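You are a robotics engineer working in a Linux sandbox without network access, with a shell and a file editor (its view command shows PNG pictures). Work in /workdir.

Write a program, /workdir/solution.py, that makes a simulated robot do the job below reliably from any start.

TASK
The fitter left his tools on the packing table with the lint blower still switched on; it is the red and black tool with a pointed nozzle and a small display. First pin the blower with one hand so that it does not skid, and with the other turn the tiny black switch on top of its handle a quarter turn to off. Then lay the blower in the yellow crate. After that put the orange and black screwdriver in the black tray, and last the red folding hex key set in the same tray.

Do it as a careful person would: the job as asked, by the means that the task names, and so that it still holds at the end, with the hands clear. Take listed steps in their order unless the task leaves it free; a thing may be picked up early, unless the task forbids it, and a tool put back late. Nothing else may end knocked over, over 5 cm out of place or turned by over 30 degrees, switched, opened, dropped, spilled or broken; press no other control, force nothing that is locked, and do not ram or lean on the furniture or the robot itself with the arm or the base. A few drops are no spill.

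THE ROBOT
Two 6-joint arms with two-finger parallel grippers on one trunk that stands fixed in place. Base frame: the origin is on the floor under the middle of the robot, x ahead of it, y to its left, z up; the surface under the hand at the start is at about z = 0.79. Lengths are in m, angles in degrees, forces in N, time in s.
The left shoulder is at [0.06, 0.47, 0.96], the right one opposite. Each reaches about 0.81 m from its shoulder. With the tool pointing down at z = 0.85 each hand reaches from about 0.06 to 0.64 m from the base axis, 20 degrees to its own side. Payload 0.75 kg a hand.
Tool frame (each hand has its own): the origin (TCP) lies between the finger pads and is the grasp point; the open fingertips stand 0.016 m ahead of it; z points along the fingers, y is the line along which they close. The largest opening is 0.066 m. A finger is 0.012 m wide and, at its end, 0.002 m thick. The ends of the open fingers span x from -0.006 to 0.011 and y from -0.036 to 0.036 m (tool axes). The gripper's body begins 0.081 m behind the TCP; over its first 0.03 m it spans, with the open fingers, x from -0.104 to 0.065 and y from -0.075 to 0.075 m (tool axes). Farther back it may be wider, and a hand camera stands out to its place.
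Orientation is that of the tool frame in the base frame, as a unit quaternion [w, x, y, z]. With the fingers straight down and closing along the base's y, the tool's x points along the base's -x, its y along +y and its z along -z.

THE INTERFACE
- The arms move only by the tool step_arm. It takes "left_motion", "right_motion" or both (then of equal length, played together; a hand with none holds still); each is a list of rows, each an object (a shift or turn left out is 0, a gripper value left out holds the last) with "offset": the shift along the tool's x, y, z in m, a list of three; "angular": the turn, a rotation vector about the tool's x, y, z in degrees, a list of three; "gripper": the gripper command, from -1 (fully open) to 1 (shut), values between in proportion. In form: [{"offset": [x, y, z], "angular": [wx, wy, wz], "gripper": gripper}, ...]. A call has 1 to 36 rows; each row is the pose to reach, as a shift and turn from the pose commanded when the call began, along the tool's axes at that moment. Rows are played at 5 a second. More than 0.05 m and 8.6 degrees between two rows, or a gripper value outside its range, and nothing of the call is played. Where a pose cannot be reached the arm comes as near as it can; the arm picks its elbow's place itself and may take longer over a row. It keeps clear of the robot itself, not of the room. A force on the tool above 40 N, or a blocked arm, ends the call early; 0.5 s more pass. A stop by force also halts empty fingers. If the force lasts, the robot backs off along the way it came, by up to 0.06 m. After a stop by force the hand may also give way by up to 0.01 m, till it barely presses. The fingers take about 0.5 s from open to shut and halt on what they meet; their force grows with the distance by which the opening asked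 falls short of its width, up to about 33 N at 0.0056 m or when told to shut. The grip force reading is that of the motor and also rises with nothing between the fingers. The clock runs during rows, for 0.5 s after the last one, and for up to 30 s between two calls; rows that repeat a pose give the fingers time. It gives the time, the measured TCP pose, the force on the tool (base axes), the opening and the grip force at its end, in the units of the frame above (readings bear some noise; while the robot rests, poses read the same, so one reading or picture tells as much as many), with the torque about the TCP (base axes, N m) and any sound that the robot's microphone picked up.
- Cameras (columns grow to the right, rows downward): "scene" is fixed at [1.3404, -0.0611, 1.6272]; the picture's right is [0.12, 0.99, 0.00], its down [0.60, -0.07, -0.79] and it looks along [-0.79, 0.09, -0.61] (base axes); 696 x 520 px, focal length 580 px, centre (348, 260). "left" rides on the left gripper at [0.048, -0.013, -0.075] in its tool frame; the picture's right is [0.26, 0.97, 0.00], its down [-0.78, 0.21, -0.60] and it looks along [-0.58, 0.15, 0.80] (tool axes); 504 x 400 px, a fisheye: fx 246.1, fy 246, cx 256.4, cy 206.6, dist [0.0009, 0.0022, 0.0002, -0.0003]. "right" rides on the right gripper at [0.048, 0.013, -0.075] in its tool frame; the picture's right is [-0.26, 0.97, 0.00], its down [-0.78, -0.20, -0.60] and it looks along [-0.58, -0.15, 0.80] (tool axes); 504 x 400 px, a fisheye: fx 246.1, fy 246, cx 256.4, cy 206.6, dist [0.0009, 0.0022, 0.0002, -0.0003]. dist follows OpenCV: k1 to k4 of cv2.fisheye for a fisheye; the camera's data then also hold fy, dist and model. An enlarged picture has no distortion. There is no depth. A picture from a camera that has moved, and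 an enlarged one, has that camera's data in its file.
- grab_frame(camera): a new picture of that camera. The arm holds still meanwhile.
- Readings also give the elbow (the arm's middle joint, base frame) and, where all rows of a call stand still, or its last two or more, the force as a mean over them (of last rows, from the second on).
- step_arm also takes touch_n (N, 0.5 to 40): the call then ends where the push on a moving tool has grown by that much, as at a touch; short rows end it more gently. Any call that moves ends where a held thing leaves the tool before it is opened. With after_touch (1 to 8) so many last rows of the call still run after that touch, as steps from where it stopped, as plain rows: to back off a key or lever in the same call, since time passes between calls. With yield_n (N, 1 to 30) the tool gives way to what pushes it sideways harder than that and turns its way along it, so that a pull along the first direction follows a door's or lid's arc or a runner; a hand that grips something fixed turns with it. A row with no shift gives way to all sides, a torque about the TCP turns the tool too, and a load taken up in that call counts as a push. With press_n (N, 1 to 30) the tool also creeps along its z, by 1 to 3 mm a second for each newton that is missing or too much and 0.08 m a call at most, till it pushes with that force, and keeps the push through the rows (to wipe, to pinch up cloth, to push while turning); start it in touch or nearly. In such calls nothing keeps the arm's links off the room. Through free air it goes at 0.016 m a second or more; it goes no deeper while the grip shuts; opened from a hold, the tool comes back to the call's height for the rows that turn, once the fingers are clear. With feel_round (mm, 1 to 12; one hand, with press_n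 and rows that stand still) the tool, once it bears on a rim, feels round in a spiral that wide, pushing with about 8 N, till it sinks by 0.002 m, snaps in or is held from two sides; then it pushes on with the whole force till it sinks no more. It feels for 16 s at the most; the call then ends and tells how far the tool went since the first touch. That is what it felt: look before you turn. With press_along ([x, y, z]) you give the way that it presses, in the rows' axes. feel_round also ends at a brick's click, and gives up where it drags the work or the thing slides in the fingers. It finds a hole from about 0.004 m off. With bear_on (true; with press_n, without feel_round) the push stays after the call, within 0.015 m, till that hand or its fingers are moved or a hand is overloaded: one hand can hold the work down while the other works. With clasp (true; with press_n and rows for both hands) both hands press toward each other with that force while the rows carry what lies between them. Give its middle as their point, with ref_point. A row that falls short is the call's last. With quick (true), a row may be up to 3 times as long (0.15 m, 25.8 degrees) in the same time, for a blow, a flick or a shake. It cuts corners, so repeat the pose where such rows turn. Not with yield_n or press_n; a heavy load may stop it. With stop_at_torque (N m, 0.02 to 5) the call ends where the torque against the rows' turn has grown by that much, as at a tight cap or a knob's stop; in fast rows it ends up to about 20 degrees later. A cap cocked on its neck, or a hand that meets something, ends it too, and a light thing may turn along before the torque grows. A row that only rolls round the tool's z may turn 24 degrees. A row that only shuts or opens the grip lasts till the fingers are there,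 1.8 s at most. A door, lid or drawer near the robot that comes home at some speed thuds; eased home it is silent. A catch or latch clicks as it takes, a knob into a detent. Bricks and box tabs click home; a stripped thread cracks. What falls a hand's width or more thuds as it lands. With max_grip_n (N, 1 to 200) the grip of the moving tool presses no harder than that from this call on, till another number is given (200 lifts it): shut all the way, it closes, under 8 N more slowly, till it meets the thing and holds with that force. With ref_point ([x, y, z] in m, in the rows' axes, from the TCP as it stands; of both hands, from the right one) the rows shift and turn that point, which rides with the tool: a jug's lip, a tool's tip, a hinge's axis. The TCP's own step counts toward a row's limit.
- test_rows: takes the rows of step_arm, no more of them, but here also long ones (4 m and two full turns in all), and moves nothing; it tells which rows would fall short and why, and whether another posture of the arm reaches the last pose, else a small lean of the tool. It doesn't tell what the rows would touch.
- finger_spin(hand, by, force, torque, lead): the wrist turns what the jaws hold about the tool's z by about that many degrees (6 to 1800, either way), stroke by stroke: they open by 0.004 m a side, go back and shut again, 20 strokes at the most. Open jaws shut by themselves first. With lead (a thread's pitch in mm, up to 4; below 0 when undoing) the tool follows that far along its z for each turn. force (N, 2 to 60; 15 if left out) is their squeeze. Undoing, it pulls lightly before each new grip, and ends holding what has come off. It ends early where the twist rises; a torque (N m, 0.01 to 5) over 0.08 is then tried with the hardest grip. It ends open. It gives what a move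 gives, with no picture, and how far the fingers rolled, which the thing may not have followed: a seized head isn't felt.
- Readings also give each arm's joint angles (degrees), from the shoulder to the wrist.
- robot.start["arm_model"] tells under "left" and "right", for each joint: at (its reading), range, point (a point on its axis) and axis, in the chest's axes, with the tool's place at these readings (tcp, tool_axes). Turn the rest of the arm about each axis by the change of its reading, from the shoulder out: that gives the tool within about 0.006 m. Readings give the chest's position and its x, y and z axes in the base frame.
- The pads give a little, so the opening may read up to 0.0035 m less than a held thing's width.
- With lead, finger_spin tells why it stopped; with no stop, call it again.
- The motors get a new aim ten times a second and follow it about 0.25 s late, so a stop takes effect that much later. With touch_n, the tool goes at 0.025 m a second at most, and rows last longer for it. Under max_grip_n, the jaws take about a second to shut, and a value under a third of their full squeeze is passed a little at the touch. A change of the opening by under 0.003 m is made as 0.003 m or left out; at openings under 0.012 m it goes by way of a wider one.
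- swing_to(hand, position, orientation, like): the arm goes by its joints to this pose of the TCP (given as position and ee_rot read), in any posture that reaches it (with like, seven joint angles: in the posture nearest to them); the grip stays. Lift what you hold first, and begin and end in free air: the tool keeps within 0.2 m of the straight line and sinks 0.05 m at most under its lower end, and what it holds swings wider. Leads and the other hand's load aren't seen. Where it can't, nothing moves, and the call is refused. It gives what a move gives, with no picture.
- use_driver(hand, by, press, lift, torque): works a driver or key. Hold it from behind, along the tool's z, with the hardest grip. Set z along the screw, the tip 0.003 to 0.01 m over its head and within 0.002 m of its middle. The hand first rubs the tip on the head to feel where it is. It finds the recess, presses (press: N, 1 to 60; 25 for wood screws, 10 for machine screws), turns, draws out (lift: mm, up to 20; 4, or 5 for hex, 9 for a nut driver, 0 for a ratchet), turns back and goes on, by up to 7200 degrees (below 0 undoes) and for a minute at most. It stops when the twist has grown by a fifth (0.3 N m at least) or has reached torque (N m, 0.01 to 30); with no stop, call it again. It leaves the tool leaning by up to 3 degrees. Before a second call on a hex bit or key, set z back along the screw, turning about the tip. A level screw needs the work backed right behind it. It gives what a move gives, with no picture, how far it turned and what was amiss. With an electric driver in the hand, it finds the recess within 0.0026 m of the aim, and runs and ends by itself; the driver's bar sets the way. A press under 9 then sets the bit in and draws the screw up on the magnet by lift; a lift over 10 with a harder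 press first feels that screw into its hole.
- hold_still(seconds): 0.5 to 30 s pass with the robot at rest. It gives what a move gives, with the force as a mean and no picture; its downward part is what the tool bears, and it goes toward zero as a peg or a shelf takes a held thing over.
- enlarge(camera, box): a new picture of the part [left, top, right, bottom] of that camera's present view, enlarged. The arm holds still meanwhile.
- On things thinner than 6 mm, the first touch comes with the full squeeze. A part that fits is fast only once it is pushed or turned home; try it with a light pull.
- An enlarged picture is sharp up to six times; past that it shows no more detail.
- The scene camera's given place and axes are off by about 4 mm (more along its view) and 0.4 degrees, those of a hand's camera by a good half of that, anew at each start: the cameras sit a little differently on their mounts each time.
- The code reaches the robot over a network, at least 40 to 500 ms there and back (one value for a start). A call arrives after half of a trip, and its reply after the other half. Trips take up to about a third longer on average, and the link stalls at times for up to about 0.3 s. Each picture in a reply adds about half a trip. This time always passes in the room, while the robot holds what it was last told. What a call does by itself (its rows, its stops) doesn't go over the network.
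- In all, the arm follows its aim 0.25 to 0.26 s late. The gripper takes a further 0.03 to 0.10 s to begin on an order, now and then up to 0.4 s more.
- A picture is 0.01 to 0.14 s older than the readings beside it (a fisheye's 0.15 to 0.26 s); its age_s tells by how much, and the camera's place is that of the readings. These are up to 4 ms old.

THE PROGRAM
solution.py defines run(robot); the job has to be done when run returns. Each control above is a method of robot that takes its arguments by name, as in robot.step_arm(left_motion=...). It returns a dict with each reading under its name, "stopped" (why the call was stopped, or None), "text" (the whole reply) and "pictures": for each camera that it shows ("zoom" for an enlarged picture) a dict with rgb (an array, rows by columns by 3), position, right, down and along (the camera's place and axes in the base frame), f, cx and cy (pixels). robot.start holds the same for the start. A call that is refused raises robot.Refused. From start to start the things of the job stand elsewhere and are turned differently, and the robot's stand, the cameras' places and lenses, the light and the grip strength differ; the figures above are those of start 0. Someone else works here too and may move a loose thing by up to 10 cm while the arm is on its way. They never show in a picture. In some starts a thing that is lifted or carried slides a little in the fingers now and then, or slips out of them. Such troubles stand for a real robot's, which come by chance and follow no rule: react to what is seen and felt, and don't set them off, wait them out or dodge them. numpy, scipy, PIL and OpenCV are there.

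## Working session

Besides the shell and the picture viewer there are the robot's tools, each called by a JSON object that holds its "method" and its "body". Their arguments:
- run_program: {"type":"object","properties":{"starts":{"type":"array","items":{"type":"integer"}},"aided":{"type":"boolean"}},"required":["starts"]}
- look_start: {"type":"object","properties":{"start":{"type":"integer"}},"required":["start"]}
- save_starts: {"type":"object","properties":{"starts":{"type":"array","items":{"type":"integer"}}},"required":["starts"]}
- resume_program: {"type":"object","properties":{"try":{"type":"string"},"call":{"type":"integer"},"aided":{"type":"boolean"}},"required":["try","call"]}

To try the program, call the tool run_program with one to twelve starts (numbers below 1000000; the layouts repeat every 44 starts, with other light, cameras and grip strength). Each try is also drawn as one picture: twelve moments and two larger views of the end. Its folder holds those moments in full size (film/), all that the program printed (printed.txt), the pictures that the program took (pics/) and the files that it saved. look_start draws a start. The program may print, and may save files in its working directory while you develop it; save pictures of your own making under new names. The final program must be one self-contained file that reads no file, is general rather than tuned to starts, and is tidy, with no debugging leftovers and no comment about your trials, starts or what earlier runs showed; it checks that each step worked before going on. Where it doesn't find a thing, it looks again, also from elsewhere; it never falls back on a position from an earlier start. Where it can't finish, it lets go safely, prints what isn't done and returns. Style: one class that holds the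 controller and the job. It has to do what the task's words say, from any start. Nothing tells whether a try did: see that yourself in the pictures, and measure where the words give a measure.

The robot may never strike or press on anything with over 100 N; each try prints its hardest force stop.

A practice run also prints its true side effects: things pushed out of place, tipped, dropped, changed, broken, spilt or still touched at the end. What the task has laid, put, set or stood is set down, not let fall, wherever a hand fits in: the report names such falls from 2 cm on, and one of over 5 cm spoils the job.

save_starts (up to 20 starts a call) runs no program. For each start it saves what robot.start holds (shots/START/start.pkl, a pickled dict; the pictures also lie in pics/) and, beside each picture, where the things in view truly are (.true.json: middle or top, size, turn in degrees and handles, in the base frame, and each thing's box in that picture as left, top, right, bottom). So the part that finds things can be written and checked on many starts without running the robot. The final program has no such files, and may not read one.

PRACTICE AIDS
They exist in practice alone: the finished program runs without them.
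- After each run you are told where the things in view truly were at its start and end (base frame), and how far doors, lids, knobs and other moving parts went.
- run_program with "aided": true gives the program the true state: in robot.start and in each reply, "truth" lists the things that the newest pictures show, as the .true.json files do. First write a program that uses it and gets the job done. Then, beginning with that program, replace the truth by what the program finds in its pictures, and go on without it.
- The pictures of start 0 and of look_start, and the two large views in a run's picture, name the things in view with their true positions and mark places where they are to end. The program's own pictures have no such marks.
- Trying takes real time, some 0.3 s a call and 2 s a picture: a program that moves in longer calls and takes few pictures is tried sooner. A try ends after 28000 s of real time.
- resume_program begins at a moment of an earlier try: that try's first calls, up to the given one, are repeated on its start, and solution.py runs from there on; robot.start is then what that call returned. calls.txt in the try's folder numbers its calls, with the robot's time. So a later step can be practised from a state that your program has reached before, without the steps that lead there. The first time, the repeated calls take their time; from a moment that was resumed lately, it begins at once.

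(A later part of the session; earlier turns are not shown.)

```bash
cd /workdir && cat src/d_job.py
```

```text
# ---------------------------------------------------------------- the robot and its job

OTHER = {'left': 'right', 'right': 'left'}
REST = {'left': np.array([0.15, 0.24, 1.08, 0, 0, -69]), 'right': np.array([0.15, -0.24, 1.08, 0, 0, 69])}
WORK_AREA = (0.15, -0.85), (0.82, 0.85)
TABLE_TOP = solid(block(-500, 1500, -1500, 1500, 0, 1000 * TABLE))
PEDESTALS = [solid(block(-70, 70, -70, 70, -200, 60), shoulder) for shoulder in SHOULDER.values()]
ROW_TIME = 0.2
MISSED = 1e3


class Setback(Exception):
    """A step did not work, but may be tried again."""


def crowding(gap, least, ample):
    """The cost of a gap: nothing if ample, growing as it narrows, and prohibitive under the least."""
    return 10 * ramp(gap, ample, least) ** 2 + MISSED * (gap < least)


def backed_off(poses, rise):
    """The poses drawn back along the fingers until they are higher by the rise."""
    way = pointing(poses)
    return shifted(poses, way * rise / np.minimum(way[..., 2:], -0.6))


def moved(before, after, distance, angle):
    return length(before[:2] - after[:2]) > distance or abs(wrap(before[2] - after[2])) > angle


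class Job:
    def __init__(self, robot):
        self.robot = robot
        self.now = robot.start
        self.aim = {hand: self.pose(hand) for hand in OTHER}
        self.extra_lag = {hand: np.zeros((2, 6)) for hand in OTHER}
        self.load = {hand: None for hand in OTHER}
        self.places = {}
        self.scene_shift = None

    # ------------------------------------------------------------ moving

    def call(self, control, **arguments):
        reply = getattr(self.robot, control)(**arguments)
        if 'left_position' in reply:
            self.now = reply
        return reply

    def pose(self, hand):
        w, x, y, z = self.now[hand + '_ee_rot']
        return as_pose(hand, self.now[hand + '_position'], Rotation.from_quat([x, y, z, w]).as_matrix())

    def opening(self, hand):
        return self.now[hand + '_width']

    def play(self, hand, aims, opening=None, **options):
        """Commands a series of poses, one to a row. Tells whether the arm went through them unhindered."""
        grip = {} if opening is None else {'gripper': float(np.clip(1 - 2 * opening / WIDEST, -1, 1))}
        for first in range(0, len(aims), 36):
            part, axes = np.array(aims[first:first + 36]), attitude(self.aim[hand])
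            offsets = (part[:, :3] - self.aim[hand][:3]) @ axes
            turns = Rotation.from_matrix(axes.T @ attitude(part)).as_rotvec(degrees=True)
            rows = [{'offset': a.tolist(), 'angular': b.tolist(), **grip} for a, b in zip(offsets, turns)]
            reply = self.call('step_arm', **{hand + '_motion': rows}, **options)
            self.aim[hand] = part[-1]
            if reply['stopped'] or 'out of reach' in reply['text']:
                self.aim[hand] = self.pose(hand)
                return False
        return True

    def move(self, hand, *stops, speed=0.2, opening=None, free=True, **options):
        """Goes through the stops on straight lines, commanding each joint ahead by the lag that friction gives it."""
        stops = np.vstack([self.pose(hand), unwound(hand, np.array(stops))])
        steps = np.diff(stops, axis=0)
        rows = np.maximum(length(steps[:, :3]) / (speed * ROW_TIME), length(steps[:, 3:]) / min(7, 100 * speed))
        marks = np.r_[0, np.cumsum(rows + 1e-6)]
        pace = np.r_[0.5, np.ones(int(marks[-1])), 0.5, 0.2]
        times = np.r_[0, np.cumsum(pace)] * marks[-1] / pace.sum()
        path = np.stack([np.interp(times, marks, column) for column in stops.T], 1)
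        path[1:] = within_reach(hand, path[1:])[0]
        wanted = joints(hand, path)
        commands, anchor, way = [joints(hand, self.aim[hand])], wanted[0], np.zeros(6)
        lag = commands[0] - wanted[0]
        for pose, before, angles in zip(path[1:], wanted, wanted[1:]):
            turning = np.abs(angles - anchor) > 0.04
            way, anchor = np.where(turning, np.sign(angles - anchor), way), np.where(turning, angles, anchor)
            backward, forward = joint_lag(pose, hand) + self.extra_lag[hand]
            old, lag = lag, np.where(way > 0, forward, np.where(way < 0, backward, lag))
            if len(commands) == 1 and np.abs(lag - old).max() > 0.8:
                commands.append(before + lag)
            commands.append(angles + lag)
        aims = [self.aim[hand]]
        for before, angles in zip(commands, commands[1:]):
            position, axes = tool_at(hand, angles)
            swing = Rotation.from_matrix(axes.T @ attitude(aims[-1])).magnitude()
            count = int(max(length(position - aims[-1][:3]) / 0.046, np.degrees(swing) / 8)) + 1
            aims += [as_pose(hand, *tool_at(hand, q)) for q in np.linspace(before, angles, count + 1)[1:]]
        done = self.play(hand, aims[1:] + aims[-1:], opening, **options)
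        if done and free:
            miss = wanted[-1] - joints(hand, self.pose(hand))
            self.extra_lag[hand] = np.clip(self.extra_lag[hand] + 0.7 * np.array([way < 0, way > 0]) * miss, -1, 1)
        return done

    def settle(self, hand, goal, tolerance, speed=0.06, opening=None):
        """Moves until the hand reads within the tolerance of the goal."""
        for _ in range(4):
            if not self.move(hand, goal, speed=speed, opening=opening):
                break
            miss = goal[:3] - self.pose(hand)[:3]
            if length(miss * [1, 1, 0.6]) < tolerance or length(miss) > 0.012:
                break
        return length(goal[:3] - self.pose(hand)[:3]) < tolerance + 0.003

    def set_fingers(self, hand, opening, **options):
        self.play(hand, [self.aim[hand]] * 2, opening, **options)

    def swing(self, hand, pose):
        """Goes to a pose in free air by an absolute command, after which the commanded pose is known for sure."""
        pose = within_reach(hand, pose)[0]
        x, y, z, w = Rotation.from_matrix(attitude(pose)).as_quat().tolist()
        try:
            reply = self.call('swing_to', hand=hand, position=pose[:3].tolist(), orientation=[w, x, y, z])
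            self.aim[hand] = self.pose(hand) if reply['stopped'] else pose
        except self.robot.Refused:
            self.move(hand, pose)

    def obstacles(self, hand, without=()):
        """The known things and the rest of the robot."""
        things = [box for name, place in self.places.items() if name not in without for box in bulk_of(name, place)]
        return things + PEDESTALS + bulk_of_hand(self.pose(OTHER[hand]), self.opening(OTHER[hand]))

    def travel(self, hand, goal, speed=0.2, opening=None):
        """Goes to a pose along the lowest arch that keeps the hand and its load clear of everything."""
        load = self.load[hand]
        points = np.vstack([PALM_POINTS, finger_points(max(self.opening(hand), opening or 0))]
                           + ([in_hand(SHAPES[load.name].points, load.hold)] if load else []))
        start, goal = self.pose(hand), unwound(hand, goal)
        path = np.linspace(start, goal, 4 + int(length((goal - start) * [30, 30, 0, 0.05, 0.05, 0.05])))
        lifts = np.arange(0, 0.2, 0.015)
        trials = within_reach(hand, path[:, None] + np.outer(lifts, np.eye(6)[2]))[0]
        cloud = carried(points, trials)
        gaps = np.minimum(clearance(cloud, self.obstacles(hand, [load.name] if load else [])),
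                          cloud[..., 2].min(-1) - TABLE - 0.008)
        heights = path[:, 2] + lifts[np.argmax(np.minimum(gaps, 0.028) - 0.01 * lifts, 1)]
        raised = np.where(heights > path[:, 2], heights, 0)
        raised = np.maximum(raised, np.maximum(np.r_[raised[1:], 0], np.r_[0, raised[:-1]]))
        heights = np.maximum(heights, raised)
        path[:, 2] = np.minimum(np.maximum.accumulate(heights), np.maximum.accumulate(heights[::-1])[::-1])
        if not self.move(hand, *path, goal, speed=speed, opening=opening) or \
                length(self.pose(hand)[:3] - goal[:3]) > 0.03:
            raise Setback(f'the {hand} hand was held up on its way')

    def rise(self, hand, height, **options):
        return self.move(hand, shifted(self.pose(hand), height * UP), **options)

    def park(self, hand):
        if length(self.pose(hand)[:3] - REST[hand][:3]) > 0.05:
            self.rise(hand, max(TABLE + 0.16 - self.pose(hand)[2], 0.02), speed=0.12)
            self.travel(hand, REST[hand], speed=0.23, opening=WIDEST)

    # ------------------------------------------------------------ looking

    def view(self, camera, around=None):
        """A new picture, or an enlarged one round some points, with the hands' own parts marked as unseen."""
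        if around is None:
            picture = self.call('grab_frame', camera=camera)['pictures'][camera]
        else:
            whole, points = around
            pixels, size = project(whole, points), np.array(whole.maps.shape[1::-1])
            half = np.minimum(size / 2, np.maximum((pixels.max(0) - pixels.min(0)) / size, 1 / 6).max() * size / 2)
            middle = np.clip((pixels.max(0) + pixels.min(0)) / 2, half, size - half)
            box = [int(round(value)) for value in np.r_[middle - half, middle + half]]
            picture = self.call('enlarge', camera=camera, box=box)['pictures']['zoom']
        if camera == 'scene':
            view = make_view(picture, np.zeros(3) if self.scene_shift is None else self.scene_shift)
        else:
            view = make_view(picture, pivot=self.pose(camera)[:3])
        for hand in OTHER:
            for corners in fingers(self.opening(hand) + 0.002) + ([] if hand == camera else PALM):
                hide(view, carried(wires(corners), self.pose(hand)), 5)
        return view

    def recognise(self, view, name, guess, radius):
        """Finds a thing in a view, at its guessed place or else within a radius of it."""
        shape = SHAPES[name]
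        fits = [fit(view, shape, guess)]
        if fits[0].match < 0.72 or fits[0].visible < 0.3:
            fits += [fit(view, shape, place) for place in search(view, shape, guess[:2] - radius, guess[:2] + radius)]
        fits = [f for f in fits if f.match > 0.55 and f.visible > 0.25]
        return max(fits, key=lambda f: f.match + 0.2 * f.visible, default=None)

    def survey(self, names):
        """Finds things anywhere on the table with the scene camera, and gives the names of those it misses."""
        whole, missed = self.view('scene'), []
        for name in names:
            shape = SHAPES[name]
            fits = sorted((fit(whole, shape, place) for place in search(whole, shape, *WORK_AREA)),
                          key=lambda f: -f.match - 0.2 * f.visible)
            for found in fits[:3]:
                if name not in BINS:
                    close = self.view('scene', (whole, posed(1.5 * shape.points, found.place)))
                    rivals = [fit(close, shape, f.place) for f in fits if length(f.place[:2] - found.place[:2]) < 0.12]
                    found = max(rivals, key=lambda f: f.match)
                if found.match > 0.55 and found.visible > 0.3:
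                    self.places[name] = found.place * [1, 1, 1, 0]
                    break
            else:
                missed.append(name)
        return missed

    def watch(self, hand, name, twice):
        """Looks at a thing with a hand's camera until it is seen lying still, and notes its place."""
        before, unseen = None if twice else self.places[name], 0
        for _ in range(10):
            found = self.recognise(self.view(hand), name, self.places[name], 0.13)
            if found is None:
                unseen += 1
                if unseen == 2:
                    break
            else:
                self.places[name], self.tilt = found.place, found.tilt
                if before is not None and not moved(before, found.place, *((0.001, 1) if twice else (0.03, 8))):
                    return found
                before, twice = found.place, True
            self.call('hold_still', seconds=0.5)
        raise Setback(f'the {hand} hand does not see the {name} lying still')

    # ------------------------------------------------------------ planning

    def strain(self, hand, poses, opening, obstacles, touched=(), rise=None, bias=0):
        """The cost of working at each of the poses and of coming down to it, and the poses as the arm reaches them."""
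        poses, lean = within_reach(hand, poses)
        above, lean_above = within_reach(hand, backed_off(poses, 0.09) if rise is None else shifted(poses, rise * UP))
        cost = bias + (lean / 5) ** 2 + MISSED * ((lean > 15) | np.isinf(lean_above))
        for stage in (poses, above):
            angles = joints(hand, stage)
            twist = np.maximum(np.abs(angles[:, 5]), np.abs(wrap(stage[:, 5] - bearing(hand, stage))))
            cost = cost + MISSED * ((np.abs(angles[:, 3]) > 80) | (angles[:, 4] < 15) | (angles[:, 4] > 120))
            cost = cost + 2 * ramp(twist, 100, 165) + MISSED * (twist > 165)
        best = np.argsort(cost)[:min(400, (cost < MISSED).sum())]
        gaps = np.zeros(len(poses))
        if len(best):
            gaps[best] = np.min([np.minimum(
                clearance(carried(PALM_POINTS, stage), obstacles + list(touched) + [TABLE_TOP]) - 0.005,
                clearance(carried(finger_points(opening), stage), obstacles))
                for stage in (poses[best], (2 * poses[best] + above[best]) / 3)], 0)
        return cost + crowding(gaps, 0.003, 0.025), poses

    def plan_transfer(self, hand, name, spots, spot_costs):
        """The cheapest way for a hand to grip a thing and set it down on one of the spots."""
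        shape, place = SHAPES[name], self.places[name]
        along, flip, pitch, askew = grid(shape.slack, (0, 180), np.arange(-30, 61, 7.5), (0, -12, 12, -24, 24)).T
        grips = leaning(pitch, flip + askew) + np.outer(flip + askew, np.eye(6)[5])
        grips[:, 0], grips[:, 2] = shape.grip[0] + along, shape.grip[1]
        opening = min(WIDEST, shape.width + 0.024)
        costs, poses = self.strain(hand, pose_on(place, grips), opening, self.obstacles(hand, [name]),
                                   bulk_of(name, place))
        costs += (pitch / 20) ** 2 + (askew / 10) ** 2 + (along / 0.015) ** 2
        best, tried = SimpleNamespace(cost=MISSED), set()
        for k in np.argsort(costs):
            if costs[k] >= best.cost or len(tried) > 14 or not len(spots):
                break
            if (flip[k], pitch[k]) not in tried:
                tried.add((flip[k], pitch[k]))
                cost = costs[k] + self.plan_release(hand, name, hold_on(place, poses[k]), spots, spot_costs)[0]
                if cost < best.cost:
                    best = SimpleNamespace(cost=cost, grip=grips[k], opening=opening)
        return best

    def plan_release(self, hand, name, hold, spots, spot_costs):
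        """The cost of the best spot for a thing that is held in a given way, and that spot."""
        costs = self.strain(hand, pose_on(spots, hold), SHAPES[name].width + 0.014, self.obstacles(hand, [name]),
                            rise=0.09, bias=spot_costs)[0]
        return costs.min(), spots[costs.argmin()]

    def spots_in(self, name, holder):
        """Places for a thing on the floor of a bin, and their costs."""
        shape, place = SHAPES[name], self.places[holder]
        inside = SHAPES[holder].inside
        x, y, yaw = grid(np.linspace(-0.6, 0.6, 13) * inside[0], np.linspace(-0.6, 0.6, 13) * inside[1],
                         np.arange(0, 360, 15)).T
        local = np.c_[x, y, yaw, np.zeros(len(x))]
        corners = posed(np.vstack(shape.bulk), local)
        gaps = (inside - np.abs(corners[..., :2])).min((1, 2))
        local, gaps = local[gaps > 0.008], gaps[gaps > 0.008]
        spots = np.c_[place[:2] + local[:, :2] @ spin(place[2])[:2, :2].T, local[:, 2:] + place[2:] + [0, FLOOR]]
        others = [box for other in self.places if other not in (name, holder)
                  for box in bulk_of(other, self.places[other])]
        gaps = np.minimum(gaps, clearance(posed(shape.points, spots), others))
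        costs = crowding(gaps, 0.008, 0.3 * inside[0])
        if name == 'screwdriver':
            costs += 4 * ramp(np.abs(local[:, 1]), 0.03, 0) + 3 * (np.abs(wrap(local[:, 2], 180)) > 1)
        return spots[costs < MISSED], costs[costs < MISSED]

    def spots_near(self, name, hand):
        """Free places on the table where a hand can work on a thing from straight above, and their costs."""
        shape, place = SHAPES[name], self.places[name]
        spots = grid(np.arange(0.3, 0.52, 0.02), np.arange(-0.4, 0.3, 0.02), np.arange(0, 360, 15), [place[3]])
        key = posed(np.array([[SWITCH_X if name == 'blower' else shape.grip[0], 0, 0]]), spots)[:, 0]
        radius = length(key[:, :2] - SHOULDER[hand][:2])
        ends = posed(np.vstack(shape.bulk), spots)[..., 0]
        usable = (radius < 0.56) & (radius > 0.3) & (ends.min(1) > 0.25) & (ends.max(1) < 0.56)
        if name == 'blower':
            usable &= (np.abs(wrap(spots[:, 2] + 90)) < 50) & (length(spots[:, :2] - SHOULDER['right'][:2]) < 0.66)
        spots, radius = spots[usable], radius[usable]
        others = [box for other in self.places if other != name for box in bulk_of(other, self.places[other])]
        costs = (crowding(clearance(posed(shape.points, spots), others), 0.02, 0.06) + 3 * ramp(radius, 0.5, 0.56)
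                 + 10 * length(spots[:, :2] - place[:2]) + np.abs(wrap(spots[:, 2] - place[2])) / 60)
        return spots[costs < MISSED], costs[costs < MISSED]

    def plan_switch(self):
        """How the left hand takes the switch and where the right one pins the blower, both in the blower's frame."""
        place, blower = self.places['blower'], bulk_of('blower', self.places['blower'])
        things = [box for name in self.places if name != 'blower' for box in bulk_of(name, self.places[name])]
        lean, towards, roll = grid((30, 40, 50, 60), np.arange(90, 271, 15), np.arange(0, 360, 22.5)).T
        pins = leaning(lean, towards) + np.outer(towards + roll, np.eye(6)[5])
        pins[:, :3] = PIN_POINT - FINGERTIP * pointing(pins)
        best = SimpleNamespace(cost=MISSED)
        for yaw in (ON, ON + 180):
            sweep = np.array([[SWITCH_X, 0, SWITCH_GRIP, 0, 0, yaw + by] for by in np.linspace(-5, 105, 8)])
            costs, poses = self.strain('left', pose_on(place, sweep), 0.03, things + PEDESTALS, blower)
            twist = unwound('left', poses)[:, 5]
            if twist[-1] > twist[0] and costs.max() < best.cost:
                swept = [box for pose in poses for box in bulk_of_hand(pose, 0.03)]
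                pin_costs, _ = self.strain('right', pose_on(place, pins), 0, things + PEDESTALS + swept, blower)
                pin_costs += ((lean - 30) / 20) ** 2 + ((towards - 180) / 60) ** 2
                if costs.max() + pin_costs.min() < best.cost:
                    best = SimpleNamespace(cost=costs.max() + pin_costs.min(), pin=pins[pin_costs.argmin()],
                                           grip=np.array([SWITCH_X, 0, SWITCH_GRIP, 0, 0, yaw]))
        return best

    # ------------------------------------------------------------ handling

    def approach(self, hand, name, relative, opening):
        """Brings a hand just over a pose on a thing, guided by its camera. Gives that pose, as the hand reads it."""
        planned = self.places[name]
        goal = within_reach(hand, pose_on(planned, relative))[0]
        low = max(max(corners[:, 2].max() for corners in SHAPES[name].bulk) + 0.03 - relative[2], 0.03)
        self.travel(hand, backed_off(goal, low + 0.06), opening=opening)
        for attempt in range(5):
            found = self.watch(hand, name, twice=attempt > 0)
            if moved(planned, found.place, 0.04, 15):
                raise Setback(f'the {name} lies elsewhere now')
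            before, goal = goal, pose_on(found.place, relative)
            goal[3:5] += np.clip(found.tilt, -5, 5)
            goal = within_reach(hand, goal)[0]
            if attempt > 0 and length(goal[:2] - before[:2]) < 0.006:
                return goal
            self.move(hand, backed_off(goal, low), speed=0.1)
        raise Setback(f'the {hand} hand does not come to rest over the {name}')

    def pick(self, hand, name, plan):
        shape = SHAPES[name]
        goal = self.approach(hand, name, plan.grip, plan.opening)
        tips = carried(finger_points(plan.opening), goal)[:, 2].min() - TABLE - self.places[name][3]
        goal[2] += max(0.004 - tips, 0)
        if not self.settle(hand, goal, 0.003, speed=0.05):
            raise Setback(f'the fingers did not get down round the {name}')
        hold = hold_on(self.places[name], self.pose(hand))
        self.set_fingers(hand, 0)
        self.load[hand] = SimpleNamespace(name=name, hold=hold)
        self.check_load(hand)
        self.rise(hand, 0.035, speed=0.06)
        self.check_load(hand)

    def check_load(self, hand):
        name = self.load[hand].name
        if abs(self.opening(hand) - SHAPES[name].width) > 0.009:
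            raise Setback(f'the {name} is not between the fingers')

    def set_down(self, hand, spot):
        name, hold = self.load[hand].name, self.load[hand].hold
        goal = within_reach(hand, pose_on(spot, hold))[0]
        self.move(hand, shifted(goal, 0.02 * UP), speed=0.07)
        self.move(hand, shifted(goal, -0.003 * UP), speed=0.03, free=False)
        self.check_load(hand)
        if self.pose(hand)[2] > goal[2] + 0.012:
            raise Setback(f'the {name} did not come down')
        self.set_fingers(hand, SHAPES[name].width + 0.014)
        self.load[hand], self.places[name] = None, spot
        self.rise(hand, 0.1, speed=0.08)

    def bring_nearer(self, name, hand):
        """Moves a thing, with either hand, to a spot on the table that the given hand reaches well."""
        spots = self.spots_near(name, hand)
        plans = {mover: self.plan_transfer(mover, name, *spots) for mover in OTHER}
        mover = min(plans, key=lambda key: plans[key].cost)
        if plans[mover].cost >= MISSED:
            raise Setback(f'no hand reaches the {name}')
        self.park(OTHER[mover])
        self.pick(mover, name, plans[mover])
        spot = self.plan_release(mover, name, self.load[mover].hold, *self.spots_near(name, hand))[1]
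        self.travel(mover, shifted(pose_on(spot, self.load[mover].hold), 0.035 * UP), speed=0.12)
        self.set_down(mover, spot)

    # ------------------------------------------------------------ the job

    def switch_off(self):
        plan = self.plan_switch()
        if plan.cost > 14:
            self.bring_nearer('blower', 'left')
            plan = self.plan_switch()
            if plan.cost >= MISSED:
                raise Setback('there is no room to pin the blower')
        self.park('left')
        goal = self.approach('right', 'blower', plan.pin, WIDEST)
        self.set_fingers('right', 0)
        self.settle('right', shifted(goal, 0.012 * UP), 0.003)
        self.move('right', shifted(goal, 0.002 * UP), speed=0.03, free=False)
        down = (-UP @ attitude(self.aim['right'])).tolist()
        self.play('right', [self.aim['right']] * 10, press_n=10, press_along=down, bear_on=True)
        goal = self.approach('left', 'blower', plan.grip, WIDEST)
        self.switch_angle()
        self.settle('left', goal, 0.002, speed=0.04, opening=0.026)
        self.set_fingers('left', 0)
        aim = self.aim['left']
        self.play('left', [as_pose('left', aim[:3], attitude(aim) @ spin(-by)) for by in np.arange(5, 91, 5.0)])
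        aim = self.aim['left']
        self.play('left', [as_pose('left', aim[:3], attitude(aim) @ spin(-by)) for by in np.arange(1, 11, 1.0)],
                  stop_at_torque=0.15)
        self.set_fingers('left', 0.026)
        self.rise('left', 0.035, speed=0.06)
        self.set_fingers('left', WIDEST)
        self.watch('left', 'blower', twice=False)
        self.switch_angle()
        self.rise('left', 0.07, speed=0.12)
        self.rise('right', 0.06, speed=0.08, free=False)
        self.swing('right', self.pose('right'))
        self.park('right')

    def switch_angle(self):
        whole = self.view('left')
        close = self.view('left', (whole, posed(block(-95, -70, -12, 12, 50, 60), self.places['blower'])))
        return find_mark(close, self.places['blower'], self.tilt)

    def stow(self, name, holder, hand):
        plan = self.plan_transfer(hand, name, *self.spots_in(name, holder))
        if plan.cost > 30:
            self.bring_nearer(name, hand)
            plan = self.plan_transfer(hand, name, *self.spots_in(name, holder))
            if plan.cost >= MISSED:
                raise Setback(f'there is no way to take the {name} to the {holder}')
        self.park(OTHER[hand])
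        self.pick(hand, name, plan)
        self.view(hand)
        hold, over = self.load[hand].hold, (SHAPES[holder].height + 0.03) * UP
        for speed in (0.13, 0.08):
            spot = self.plan_release(hand, name, hold, *self.spots_in(name, holder))[1]
            self.travel(hand, shifted(pose_on(spot, hold), over), speed=speed)
            self.check_load(hand)
            self.watch(hand, holder, twice=False)
        self.set_down(hand, self.plan_release(hand, name, hold, *self.spots_in(name, holder))[1])
        self.view(hand)

    def run(self):
        for hand in OTHER:
            self.swing(hand, REST[hand])
        self.survey(SHAPES)
        steps = [(self.switch_off, ()), (self.stow, ('blower', 'crate', 'left')),
                 (self.stow, ('screwdriver', 'tray', 'right')), (self.stow, ('hex keys', 'tray', 'right'))]
        for step, arguments in steps:
            for _ in range(3):
                try:
                    step(*arguments)
                    break
                except Setback as setback:
                    print(setback)
                    if any(self.load.values()):
                        return
            else:
                return
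        self.park('right')


def run(robot):
    Job(robot).run()
```

```bash
cd /workdir && cat dev/tail.py dev/lib.py dev/ed.py dev/show.sh dev/p1.py dev/a1.py; ls runs; ls runs/009_start0; head -c 3000 runs/009_start0/log.txt
```

```text
# ==== DEV TAIL
import pickle as _pk, traceback as _tb, sys as _sys
_LOG, _TXT, _T, _N = [], [], {}, [0]
_NAMES={'blower':'lint blower','screwdriver':'cross screwdriver','hex keys':'hex key set','crate':'steamed yarn crate','tray':'condensate tray'}
def _f(a,k=1,n=0): return '['+' '.join('%.*f'%(n,x*k) for x in a)+']'
def _p(p): return _f(p[:3],1000)+_f(p[3:])
def _say(*a): _TXT.append(' '.join(str(x) for x in a))
_call=Job.call
def _c(self,control,**kw):
    o=_call(self,control,**kw); _N[0]+=1
    for t in o.get('truth',[]):
        if 'top' in t or t['name'] not in ('steamed yarn crate','condensate tray'): _T[t['name']]=t
    st=[]; fr=_sys._getframe(1)
    while fr:
        if 'self' in fr.f_locals and fr.f_code.co_name[0]!='_' and isinstance(fr.f_locals['self'],Job): st.append(fr.f_code.co_name)
        fr=fr.f_back
    where='/'.join(x for x in st[::-1][1:] if x not in('play','view'))
    _LOG.append(dict(n=_N[0],control=control,kw=kw,where=where,now={k:v for k,v in self.now.items() if k not in('pictures','arm_model')},truth=dict(_T),places={k:np.array(v) for k,v in self.places.items()},
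        load={h:(l.name,np.array(l.hold)) for h,l in self.load.items() if l},pictures={c:{k:v for k,v in p.items() if k!='rgb'} for c,p in o.get('pictures',{}).items()}))
    extra=[l for l in o['text'].split('\n') if l and not l.startswith(('left_','right_','clock','chest','left joints','right joints'))]
    if control in('step_arm','swing_to'):
        h='left' if 'left_motion' in kw or kw.get('hand')=='left' else 'right'
        _say(_N[0],'t%.1f'%o['clock'],where,h[0].upper(),len(kw.get(h+'_motion',[])),_p(self.pose(h)),'F'+_f(o[h+'_force']),'Tz%.2f'%o[h+'_wrist_torque'][2],'w%.1f/%.0f'%(o[h+'_width']*1000,o[h+'_finger_force']),o['stopped'] or '',*extra)
    elif control not in('grab_frame','enlarge','hold_still'): _say(_N[0],control,where,*extra)
    return o
Job.call=_c
_move=Job.move
def _m(self,hand,*stops,**kw):
    n=len(_TXT); r=_move(self,hand,*stops,**kw)
    if len(_TXT)>n: _TXT[-1]+=' err'+_f(self.pose(hand)[:3]-stops[-1][:3],1000,1)
    return r
Job.move=_m
def _wrap(name,fmt):
    if not hasattr(Job,name): return
    old=getattr(Job,name)
    def new(self,*a,**kw):
        r=old(self,*a,**kw)
        try: _say('  ',name,fmt(self,r,*a,**kw))
        except Exception as e: _say('  ',name,'fmt',repr(e))
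        return r
    setattr(Job,name,new)
def _err(name,place):
    t=_T.get(_NAMES[name])
    if not t: return ''
    c=t.get('centre') or t['top']; return 'err'+_f([(place[0]-c[0])*1000,(place[1]-c[1])*1000,wrap(place[2]-t['yaw'],SHAPES[name].period)],1,1)
def _pl(p): return _f(np.array(p[:4])*[1000,1000,1,1000],1,1)
_wrap('recognise',lambda s,r,v,name,*a,**k:'#%d %s '%(_N[0],name)+('None' if r is None else '%s tilt%s m%.2f v%.2f %s'%(_pl(r.place),_f(r.tilt,1,1),r.match,r.visible,_err(name,r.place))))
_wrap('survey',lambda s,r,names,*a,**k:str(r)+' '.join(n+_pl(s.places[n])+_err(n,s.places[n]) for n in names if n in s.places))
_wrap('plan_transfer',lambda s,r,h,n,*a,**k:'%s %s %.1f %s'%(h,n,r.cost,_p(r.grip) if r.cost<MISSED else ''))
_wrap('plan_switch',lambda s,r:'%.1f %s'%(r.cost,_p(r.pin)+_p(r.grip) if r.cost<MISSED else ''))
_wrap('switch_angle',lambda s,r,*a,**k:'#%d %s truth %s'%(_N[0],r,_T.get('lint blower switch',{}).get('now')))
_init=Setback.__init__
def _si(self,*a): _say('!!',*a); _init(self,*a)
Setback.__init__=_si
_run=run
def run(robot):
    try: _run(robot)
    except Exception:
        _say(_tb.format_exc()); print(_tb.format_exc()[-600:])
    finally:
        open('log.txt','w').write('\n'.join(_TXT)+'\n'); _pk.dump(_LOG,open('log.pkl','wb'))
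import glob,sys
sys.path.insert(0,'/workdir/dev')
exec(''.join(open(f).read() for f in sorted(glob.glob('/workdir/src/*.py'))))
np.set_printoptions(precision=3,suppress=True,linewidth=200)
NAMES={'blower':'lint blower','screwdriver':'cross screwdriver','hex keys':'hex key set','crate':'steamed yarn crate','tray':'condensate tray'}
def tplace(t):
    c=t.get('centre') or t['top']; return np.array([c[0],c[1],t['yaw'],0.])
def q2R(q): return Rotation.from_quat([q[1],q[2],q[3],q[0]]).as_matrix()
def draw(v,sh,f,im=None,r=None):
    im=v.rgb[:,:,::-1].copy() if im is None else im
    st=np.r_[f.place,f.tilt]
    for c,pts,l in sh.parts:
        if c!=ANY:
            px=project(v,posed(pts,st,v.pivot)); cv2.polylines(im,[cv2.convexHull((px*16).astype(np.int32))],True,(0,255,0),1,cv2.LINE_AA,4)
    return im
def crop(v,im,place,r=60,size=260):
    px=project(v,posed(np.array([[0,0,.015]]),place))[0]; k=size/2/r
    return cv2.warpAffine(im,np.array([[k,0,size/2-px[0]*k],[0,k,size/2-px[1]*k]]),(size,size))
import pickle
def runlog(d):
    L=pickle.load(open(f'/workdir/runs/{d}/log.pkl','rb')); files=sorted(glob.glob(f'/workdir/runs/{d}/pics/*.png'))
    files=[f for f in files if not f.split('/')[-1].startswith('000')]; k=0
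    for e in L:
        for c,p in e['pictures'].items(): p['file']=files[k]; k+=1
    return {e['n']:e for e in L}
class Fake:
    def __init__(s,e):
        s.start=e['now']; s.e=e
    def _p(s,**k): return dict(s.e['now'],pictures={c:dict(p,rgb=cv2.imread(p['file'])[:,:,::-1].copy()) for c,p in s.e['pictures'].items()})
    def grab_frame(s,camera):
        o=s._p(); o['pictures']={camera:list(o['pictures'].values())[0]}; return o
def replay(e):
    j=Job(Fake(e)); j.places=dict(e['places'])
    for h,(n,hold) in e['load'].items(): j.load[h]=SimpleNamespace(name=n,hold=hold)
    return j,j.view(e['kw']['camera'])
def shown(v,gamma=.7):
    im=(255*(v.rgb[:,:,::-1]/255.)**gamma).astype(np.uint8); m=v.maps[...,SEEN]<.5; im[m]=im[m]*.7+[60,0,0]; return im
def sub(p,*pairs):
    p='/workdir/'+p; s=open(p).read()
    for a,b in pairs:
        assert s.count(a)==1,(p,s.count(a),a); s=s.replace(a,b)
    open(p,'w').write(s)
show () 
{ 
    awk -v a=$2 -v b=$3 '$1+0>=a{p=1} p{print} $1+0>=b{exit}' runs/$1/log.txt | sed 's/stopped in row/STOP/; s/the force on the tool passed its limit at//; s/(the readings are from after the stop)//; s/; the commanded pose.*//' | cut -c1-170
}
from lib import *; from lay import *; import time
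class R: pass
def mk(s):
    r=R(); r.start=dict(start(s))
    for h in OTHER:
        r.start[h+'_position']=REST[h][:3]; x,y,z,w=Rotation.from_matrix(attitude(REST[h])).as_quat(); r.start[h+'_ee_rot']=[w,x,y,z]
    j=Job(r); T=truth(s); j.places={n:tplace(T[NAMES[n]]) for n in SHAPES}; return j
def g(p): return '%.0f/%.0f'%(length(p[3:5]),p[5])
def sim(j,hand,n,spots):
    p=j.plan_transfer(hand,n,*spots)
    if p.cost>=MISSED: return p,None
    hold=hold_on(j.places[n],within_reach(hand,pose_on(j.places[n],p.grip))[0]); return p,j.plan_release(hand,n,hold,*spots)[1]
if __name__=='__main__':
  for s in range(int(sys.argv[1]),int(sys.argv[2])):
    j=mk(s); t=time.time(); p=j.plan_switch(); o='%2d sw %.0f'%(s,p.cost)
    if p.cost>14:
        q,spot=sim(j,'right','blower',j.spots_near('blower','left')); o+=' mv %.0f'%q.cost
        if spot is not None: j.places['blower']=spot; p=j.plan_switch(); o+=' %s (%d %d %d) sw %.0f'%(g(q.grip),*spot[:2]*100,spot[2],p.cost)
    if p.cost<MISSED: o+=' pin %s sw%d'%(g(p.pin),p.grip[5])
    for n,b,h in [('blower','crate','left'),('screwdriver','tray','right'),('hex keys','tray','right')]:
        q,spot=sim(j,h,n,j.spots_in(n,b)); o+=' | %.0f'%q.cost
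        if q.cost>30:
            q,spot=sim(j,'right',n,j.spots_near(n,h)); o+=' mv %.0f'%q.cost
            if spot is None: continue
            o+=' '+g(q.grip); j.places[n]=spot; q,spot=sim(j,h,n,j.spots_in(n,b)); o+=' %.0f'%q.cost
        if spot is not None: o+=' '+g(q.grip); j.places[n]=spot
    print(o,' %.0fs'%(time.time()-t))
from lib import *
rows=[]
for d in sorted(glob.glob('/workdir/runs/%s*'%sys.argv[1])):
    L=runlog(d.split('/')[-1])
    for e in L.values():
        if e['control']=='step_arm' and 'set_down' not in e['where']:
            h='left' if 'left_motion' in e['kw'] else 'right'; rows.append((e['now'][h+'_joint angles'][3],length(np.array(e['now'][h+'_force']))))
        if e['load'] and e['pictures']:
            h=list(e['load'])[0]; n,hold=e['load'][h]; t=e['truth'][NAMES[n]]; P=as_pose(h,e['now'][h+'_position'],q2R(e['now'][h+'_ee_rot']))
            exp=carried(in_hand(np.array([[0,0,t['size'][2]/2]]),hold),P)[0]
            print(d[-7:],e['n'],n,'tilt',t['tilt'],'centre in tool',((np.array(t['centre'])-exp)@attitude(P)*1000).round(0),end=' | ' if 'travel' in e['where'] else '\n') if 'watch' not in e['where'] or e['n']%2 else 0
r=np.array(rows)
for a in range(15,70,5):
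    m=(r[:,0]>=a)&(r[:,0]<a+5)
    if m.any(): print(a,m.sum(),r[m,1].max().round(0),end=' | ')
004_start0
005_start0
006_start0
006_start1
006_start10
006_start14
006_start16
006_start2
006_start23
006_start37
006_start4
006_start5
006_start7
006_start9
007_start1
007_start2
008_start4
009_start0
009_start1
009_start10
009_start16
009_start2
009_start23
009_start3
009_start6
calls.txt
film
film.png
log.pkl
log.txt
pics
printed.txt
solution.py
1 t1.4 swing L 0 [153 236 1075][6 2 -68] F[5 -11 5] Tz0.02 w65.9/0 
2 t3.0 swing R 0 [152 -237 1075][-6 2 68] F[5 12 6] Tz-0.02 w65.9/0 
   survey []crate[492.0 559.6 19.7 0.0]err[1.0 -4.4 -0.3] tray[565.0 -319.4 108.4 -0.0]err[-8.0 -4.4 0.4] blower[406.0 70.4 313.8 -0.0]err[-5.0 -1.6 -0.2] screwdriver[270.3 -154.3 242.0 0.0]err[6.3 -1.3 -1.0] hex keys[615.8 -55.9 330.2 0.0]err[16.8 -1.9 0.2]
   plan_switch 3.6 [25 -3 47][13 48 412][-82 0 58][0 0 225]
7 t16.6 switch_off/approach/travel/move R 16 [479 -58 932][43 24 6] F[-26 -13 -2] Tz-0.31 w65.9/0  err[-1.2 -0.9 -8.0]
   recognise #8 blower [419.3 76.8 311.6 4.2] tilt[1.0 1.1] m0.91 v1.00 err[8.3 4.8 -2.4]
9 t19.2 switch_off/approach/move R 9 [458 9 882][46 23 4] F[-21 -17 2] Tz0.41 w65.9/0  err[0.3 0.8 -2.2]
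   recognise #10 blower [418.4 73.7 311.5 4.9] tilt[1.1 0.8] m0.97 v0.91 err[7.4 1.7 -2.5]
   recognise #12 blower [418.6 73.4 311.5 5.6] tilt[1.0 0.8] m0.96 v0.91 err[7.6 1.4 -2.5]
13 t22.2 switch_off/set_fingers R 2 [459 10 882][46 23 4] F[-23 -18 2] Tz-0.02 w0.0/26 
14 t24.5 switch_off/settle/move R 8 [433 53 853][46 23 4] F[-21 -20 4] Tz0.39 w0.0/26  err[0.3 0.3 -1.1]
15 t26.3 switch_off/move R 6 [430 51 841][45 24 4] F[-12 -10 6] Tz0.30 w0.0/26  err[-2.4 -1.8 -3.2]
16 t28.9 switch_off R 10 [431 54 841][47 23 4] F[-13 -14 14] Tz0.37 w0.0/26 
17 t33.8 switch_off/approach/travel/move L 21 [362 136 938][0 0 -183] F[-12 12 -3] Tz0.02 w65.9/0  err[-1.5 0.8 -7.3]
   recognise #18 blower [413.9 70.7 309.8 -2.0] tilt[-0.2 -1.0] m0.86 v0.61 err[2.9 -1.3 -4.2]
19 t36.3 switch_off/approach/move L 8 [358 138 872][1 -0 -185] F[3 -2 6] Tz0.10 w65.9/0  err[-2.1 3.6 -5.5]
   recognise #20 blower [407.6 66.2 309.5 -5.5] tilt[0.0 -2.5] m0.93 v0.65 err[-3.4 -5.8 -4.5]
   recognise #22 blower [407.4 66.2 309.5 -5.7] tilt[-0.1 -2.7] m0.93 v0.65 err[-3.6 -5.8 -4.5]
23 t39.5 switch_off/approach/move L 5 [353 132 869][0 -2 -186] F[12 -13 -3] Tz0.04 w65.9/0  err[-0.7 2.1 -5.2]
   recognise #24 blower [407.7 64.9 309.2 -5.0] tilt[-0.2 -2.5] m0.92 v0.65 err[-3.3 -7.1 -4.8]
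   recognise #26 blower [407.7 64.9 309.2 -4.9] tilt[-0.2 -2.4] m0.93 v0.65 err[-3.3 -7.1 -4.8]
   switch_angle #28 namespace(contrast=0.5951337814331055, angle=45, offset=array([ 0.00011091, -0.00308909])) truth 90.0
29 t44.2 switch_off/settle/move L 8 [356 130 843][0 -2 -186] F[1 -2 6] Tz0.00 w25.9/0  err[0.2 1.2 0.0]
30 t45.4 switch_off/set_fingers L 2 [356 130 843][-0 -2 -186] F[5 -8 11] Tz0.08 w13.1/33 
31 t49.6 switch_off L 18 [355 131 842][0 -2 -96] F[-2 2 7] Tz-0.01 w13.1/33  heard: click
32 t53.4 switch_off L 10 [355 130 842][0 -2 -87] F[0 -1 8] Tz-0.11 w13.0/33 
33 t54.6 switch_off/set_fingers L 2 [355 131 841][-0 -2 -86] F[-4 3 2] Tz-0.06 w25.9/0 
34 t56.7 switch_off/rise/move L 7 [355 130 875][0 -2 -86] F[-0 1 -9] Tz0.01 w25.9/0  err[0.4 -0.6 -0.8]
35 t57.9 switch_off/set_fingers L 2 [355 130 875][0 -2 -86] F[1 0 -8] Tz0.01 w65.9/0 
   recognise #36 blower [411.4 67.3 308.3 -4.5] tilt[0.5 -0.8] m0.99 v0.65 err[0.4 -5.7 -4.7]
   switc
```

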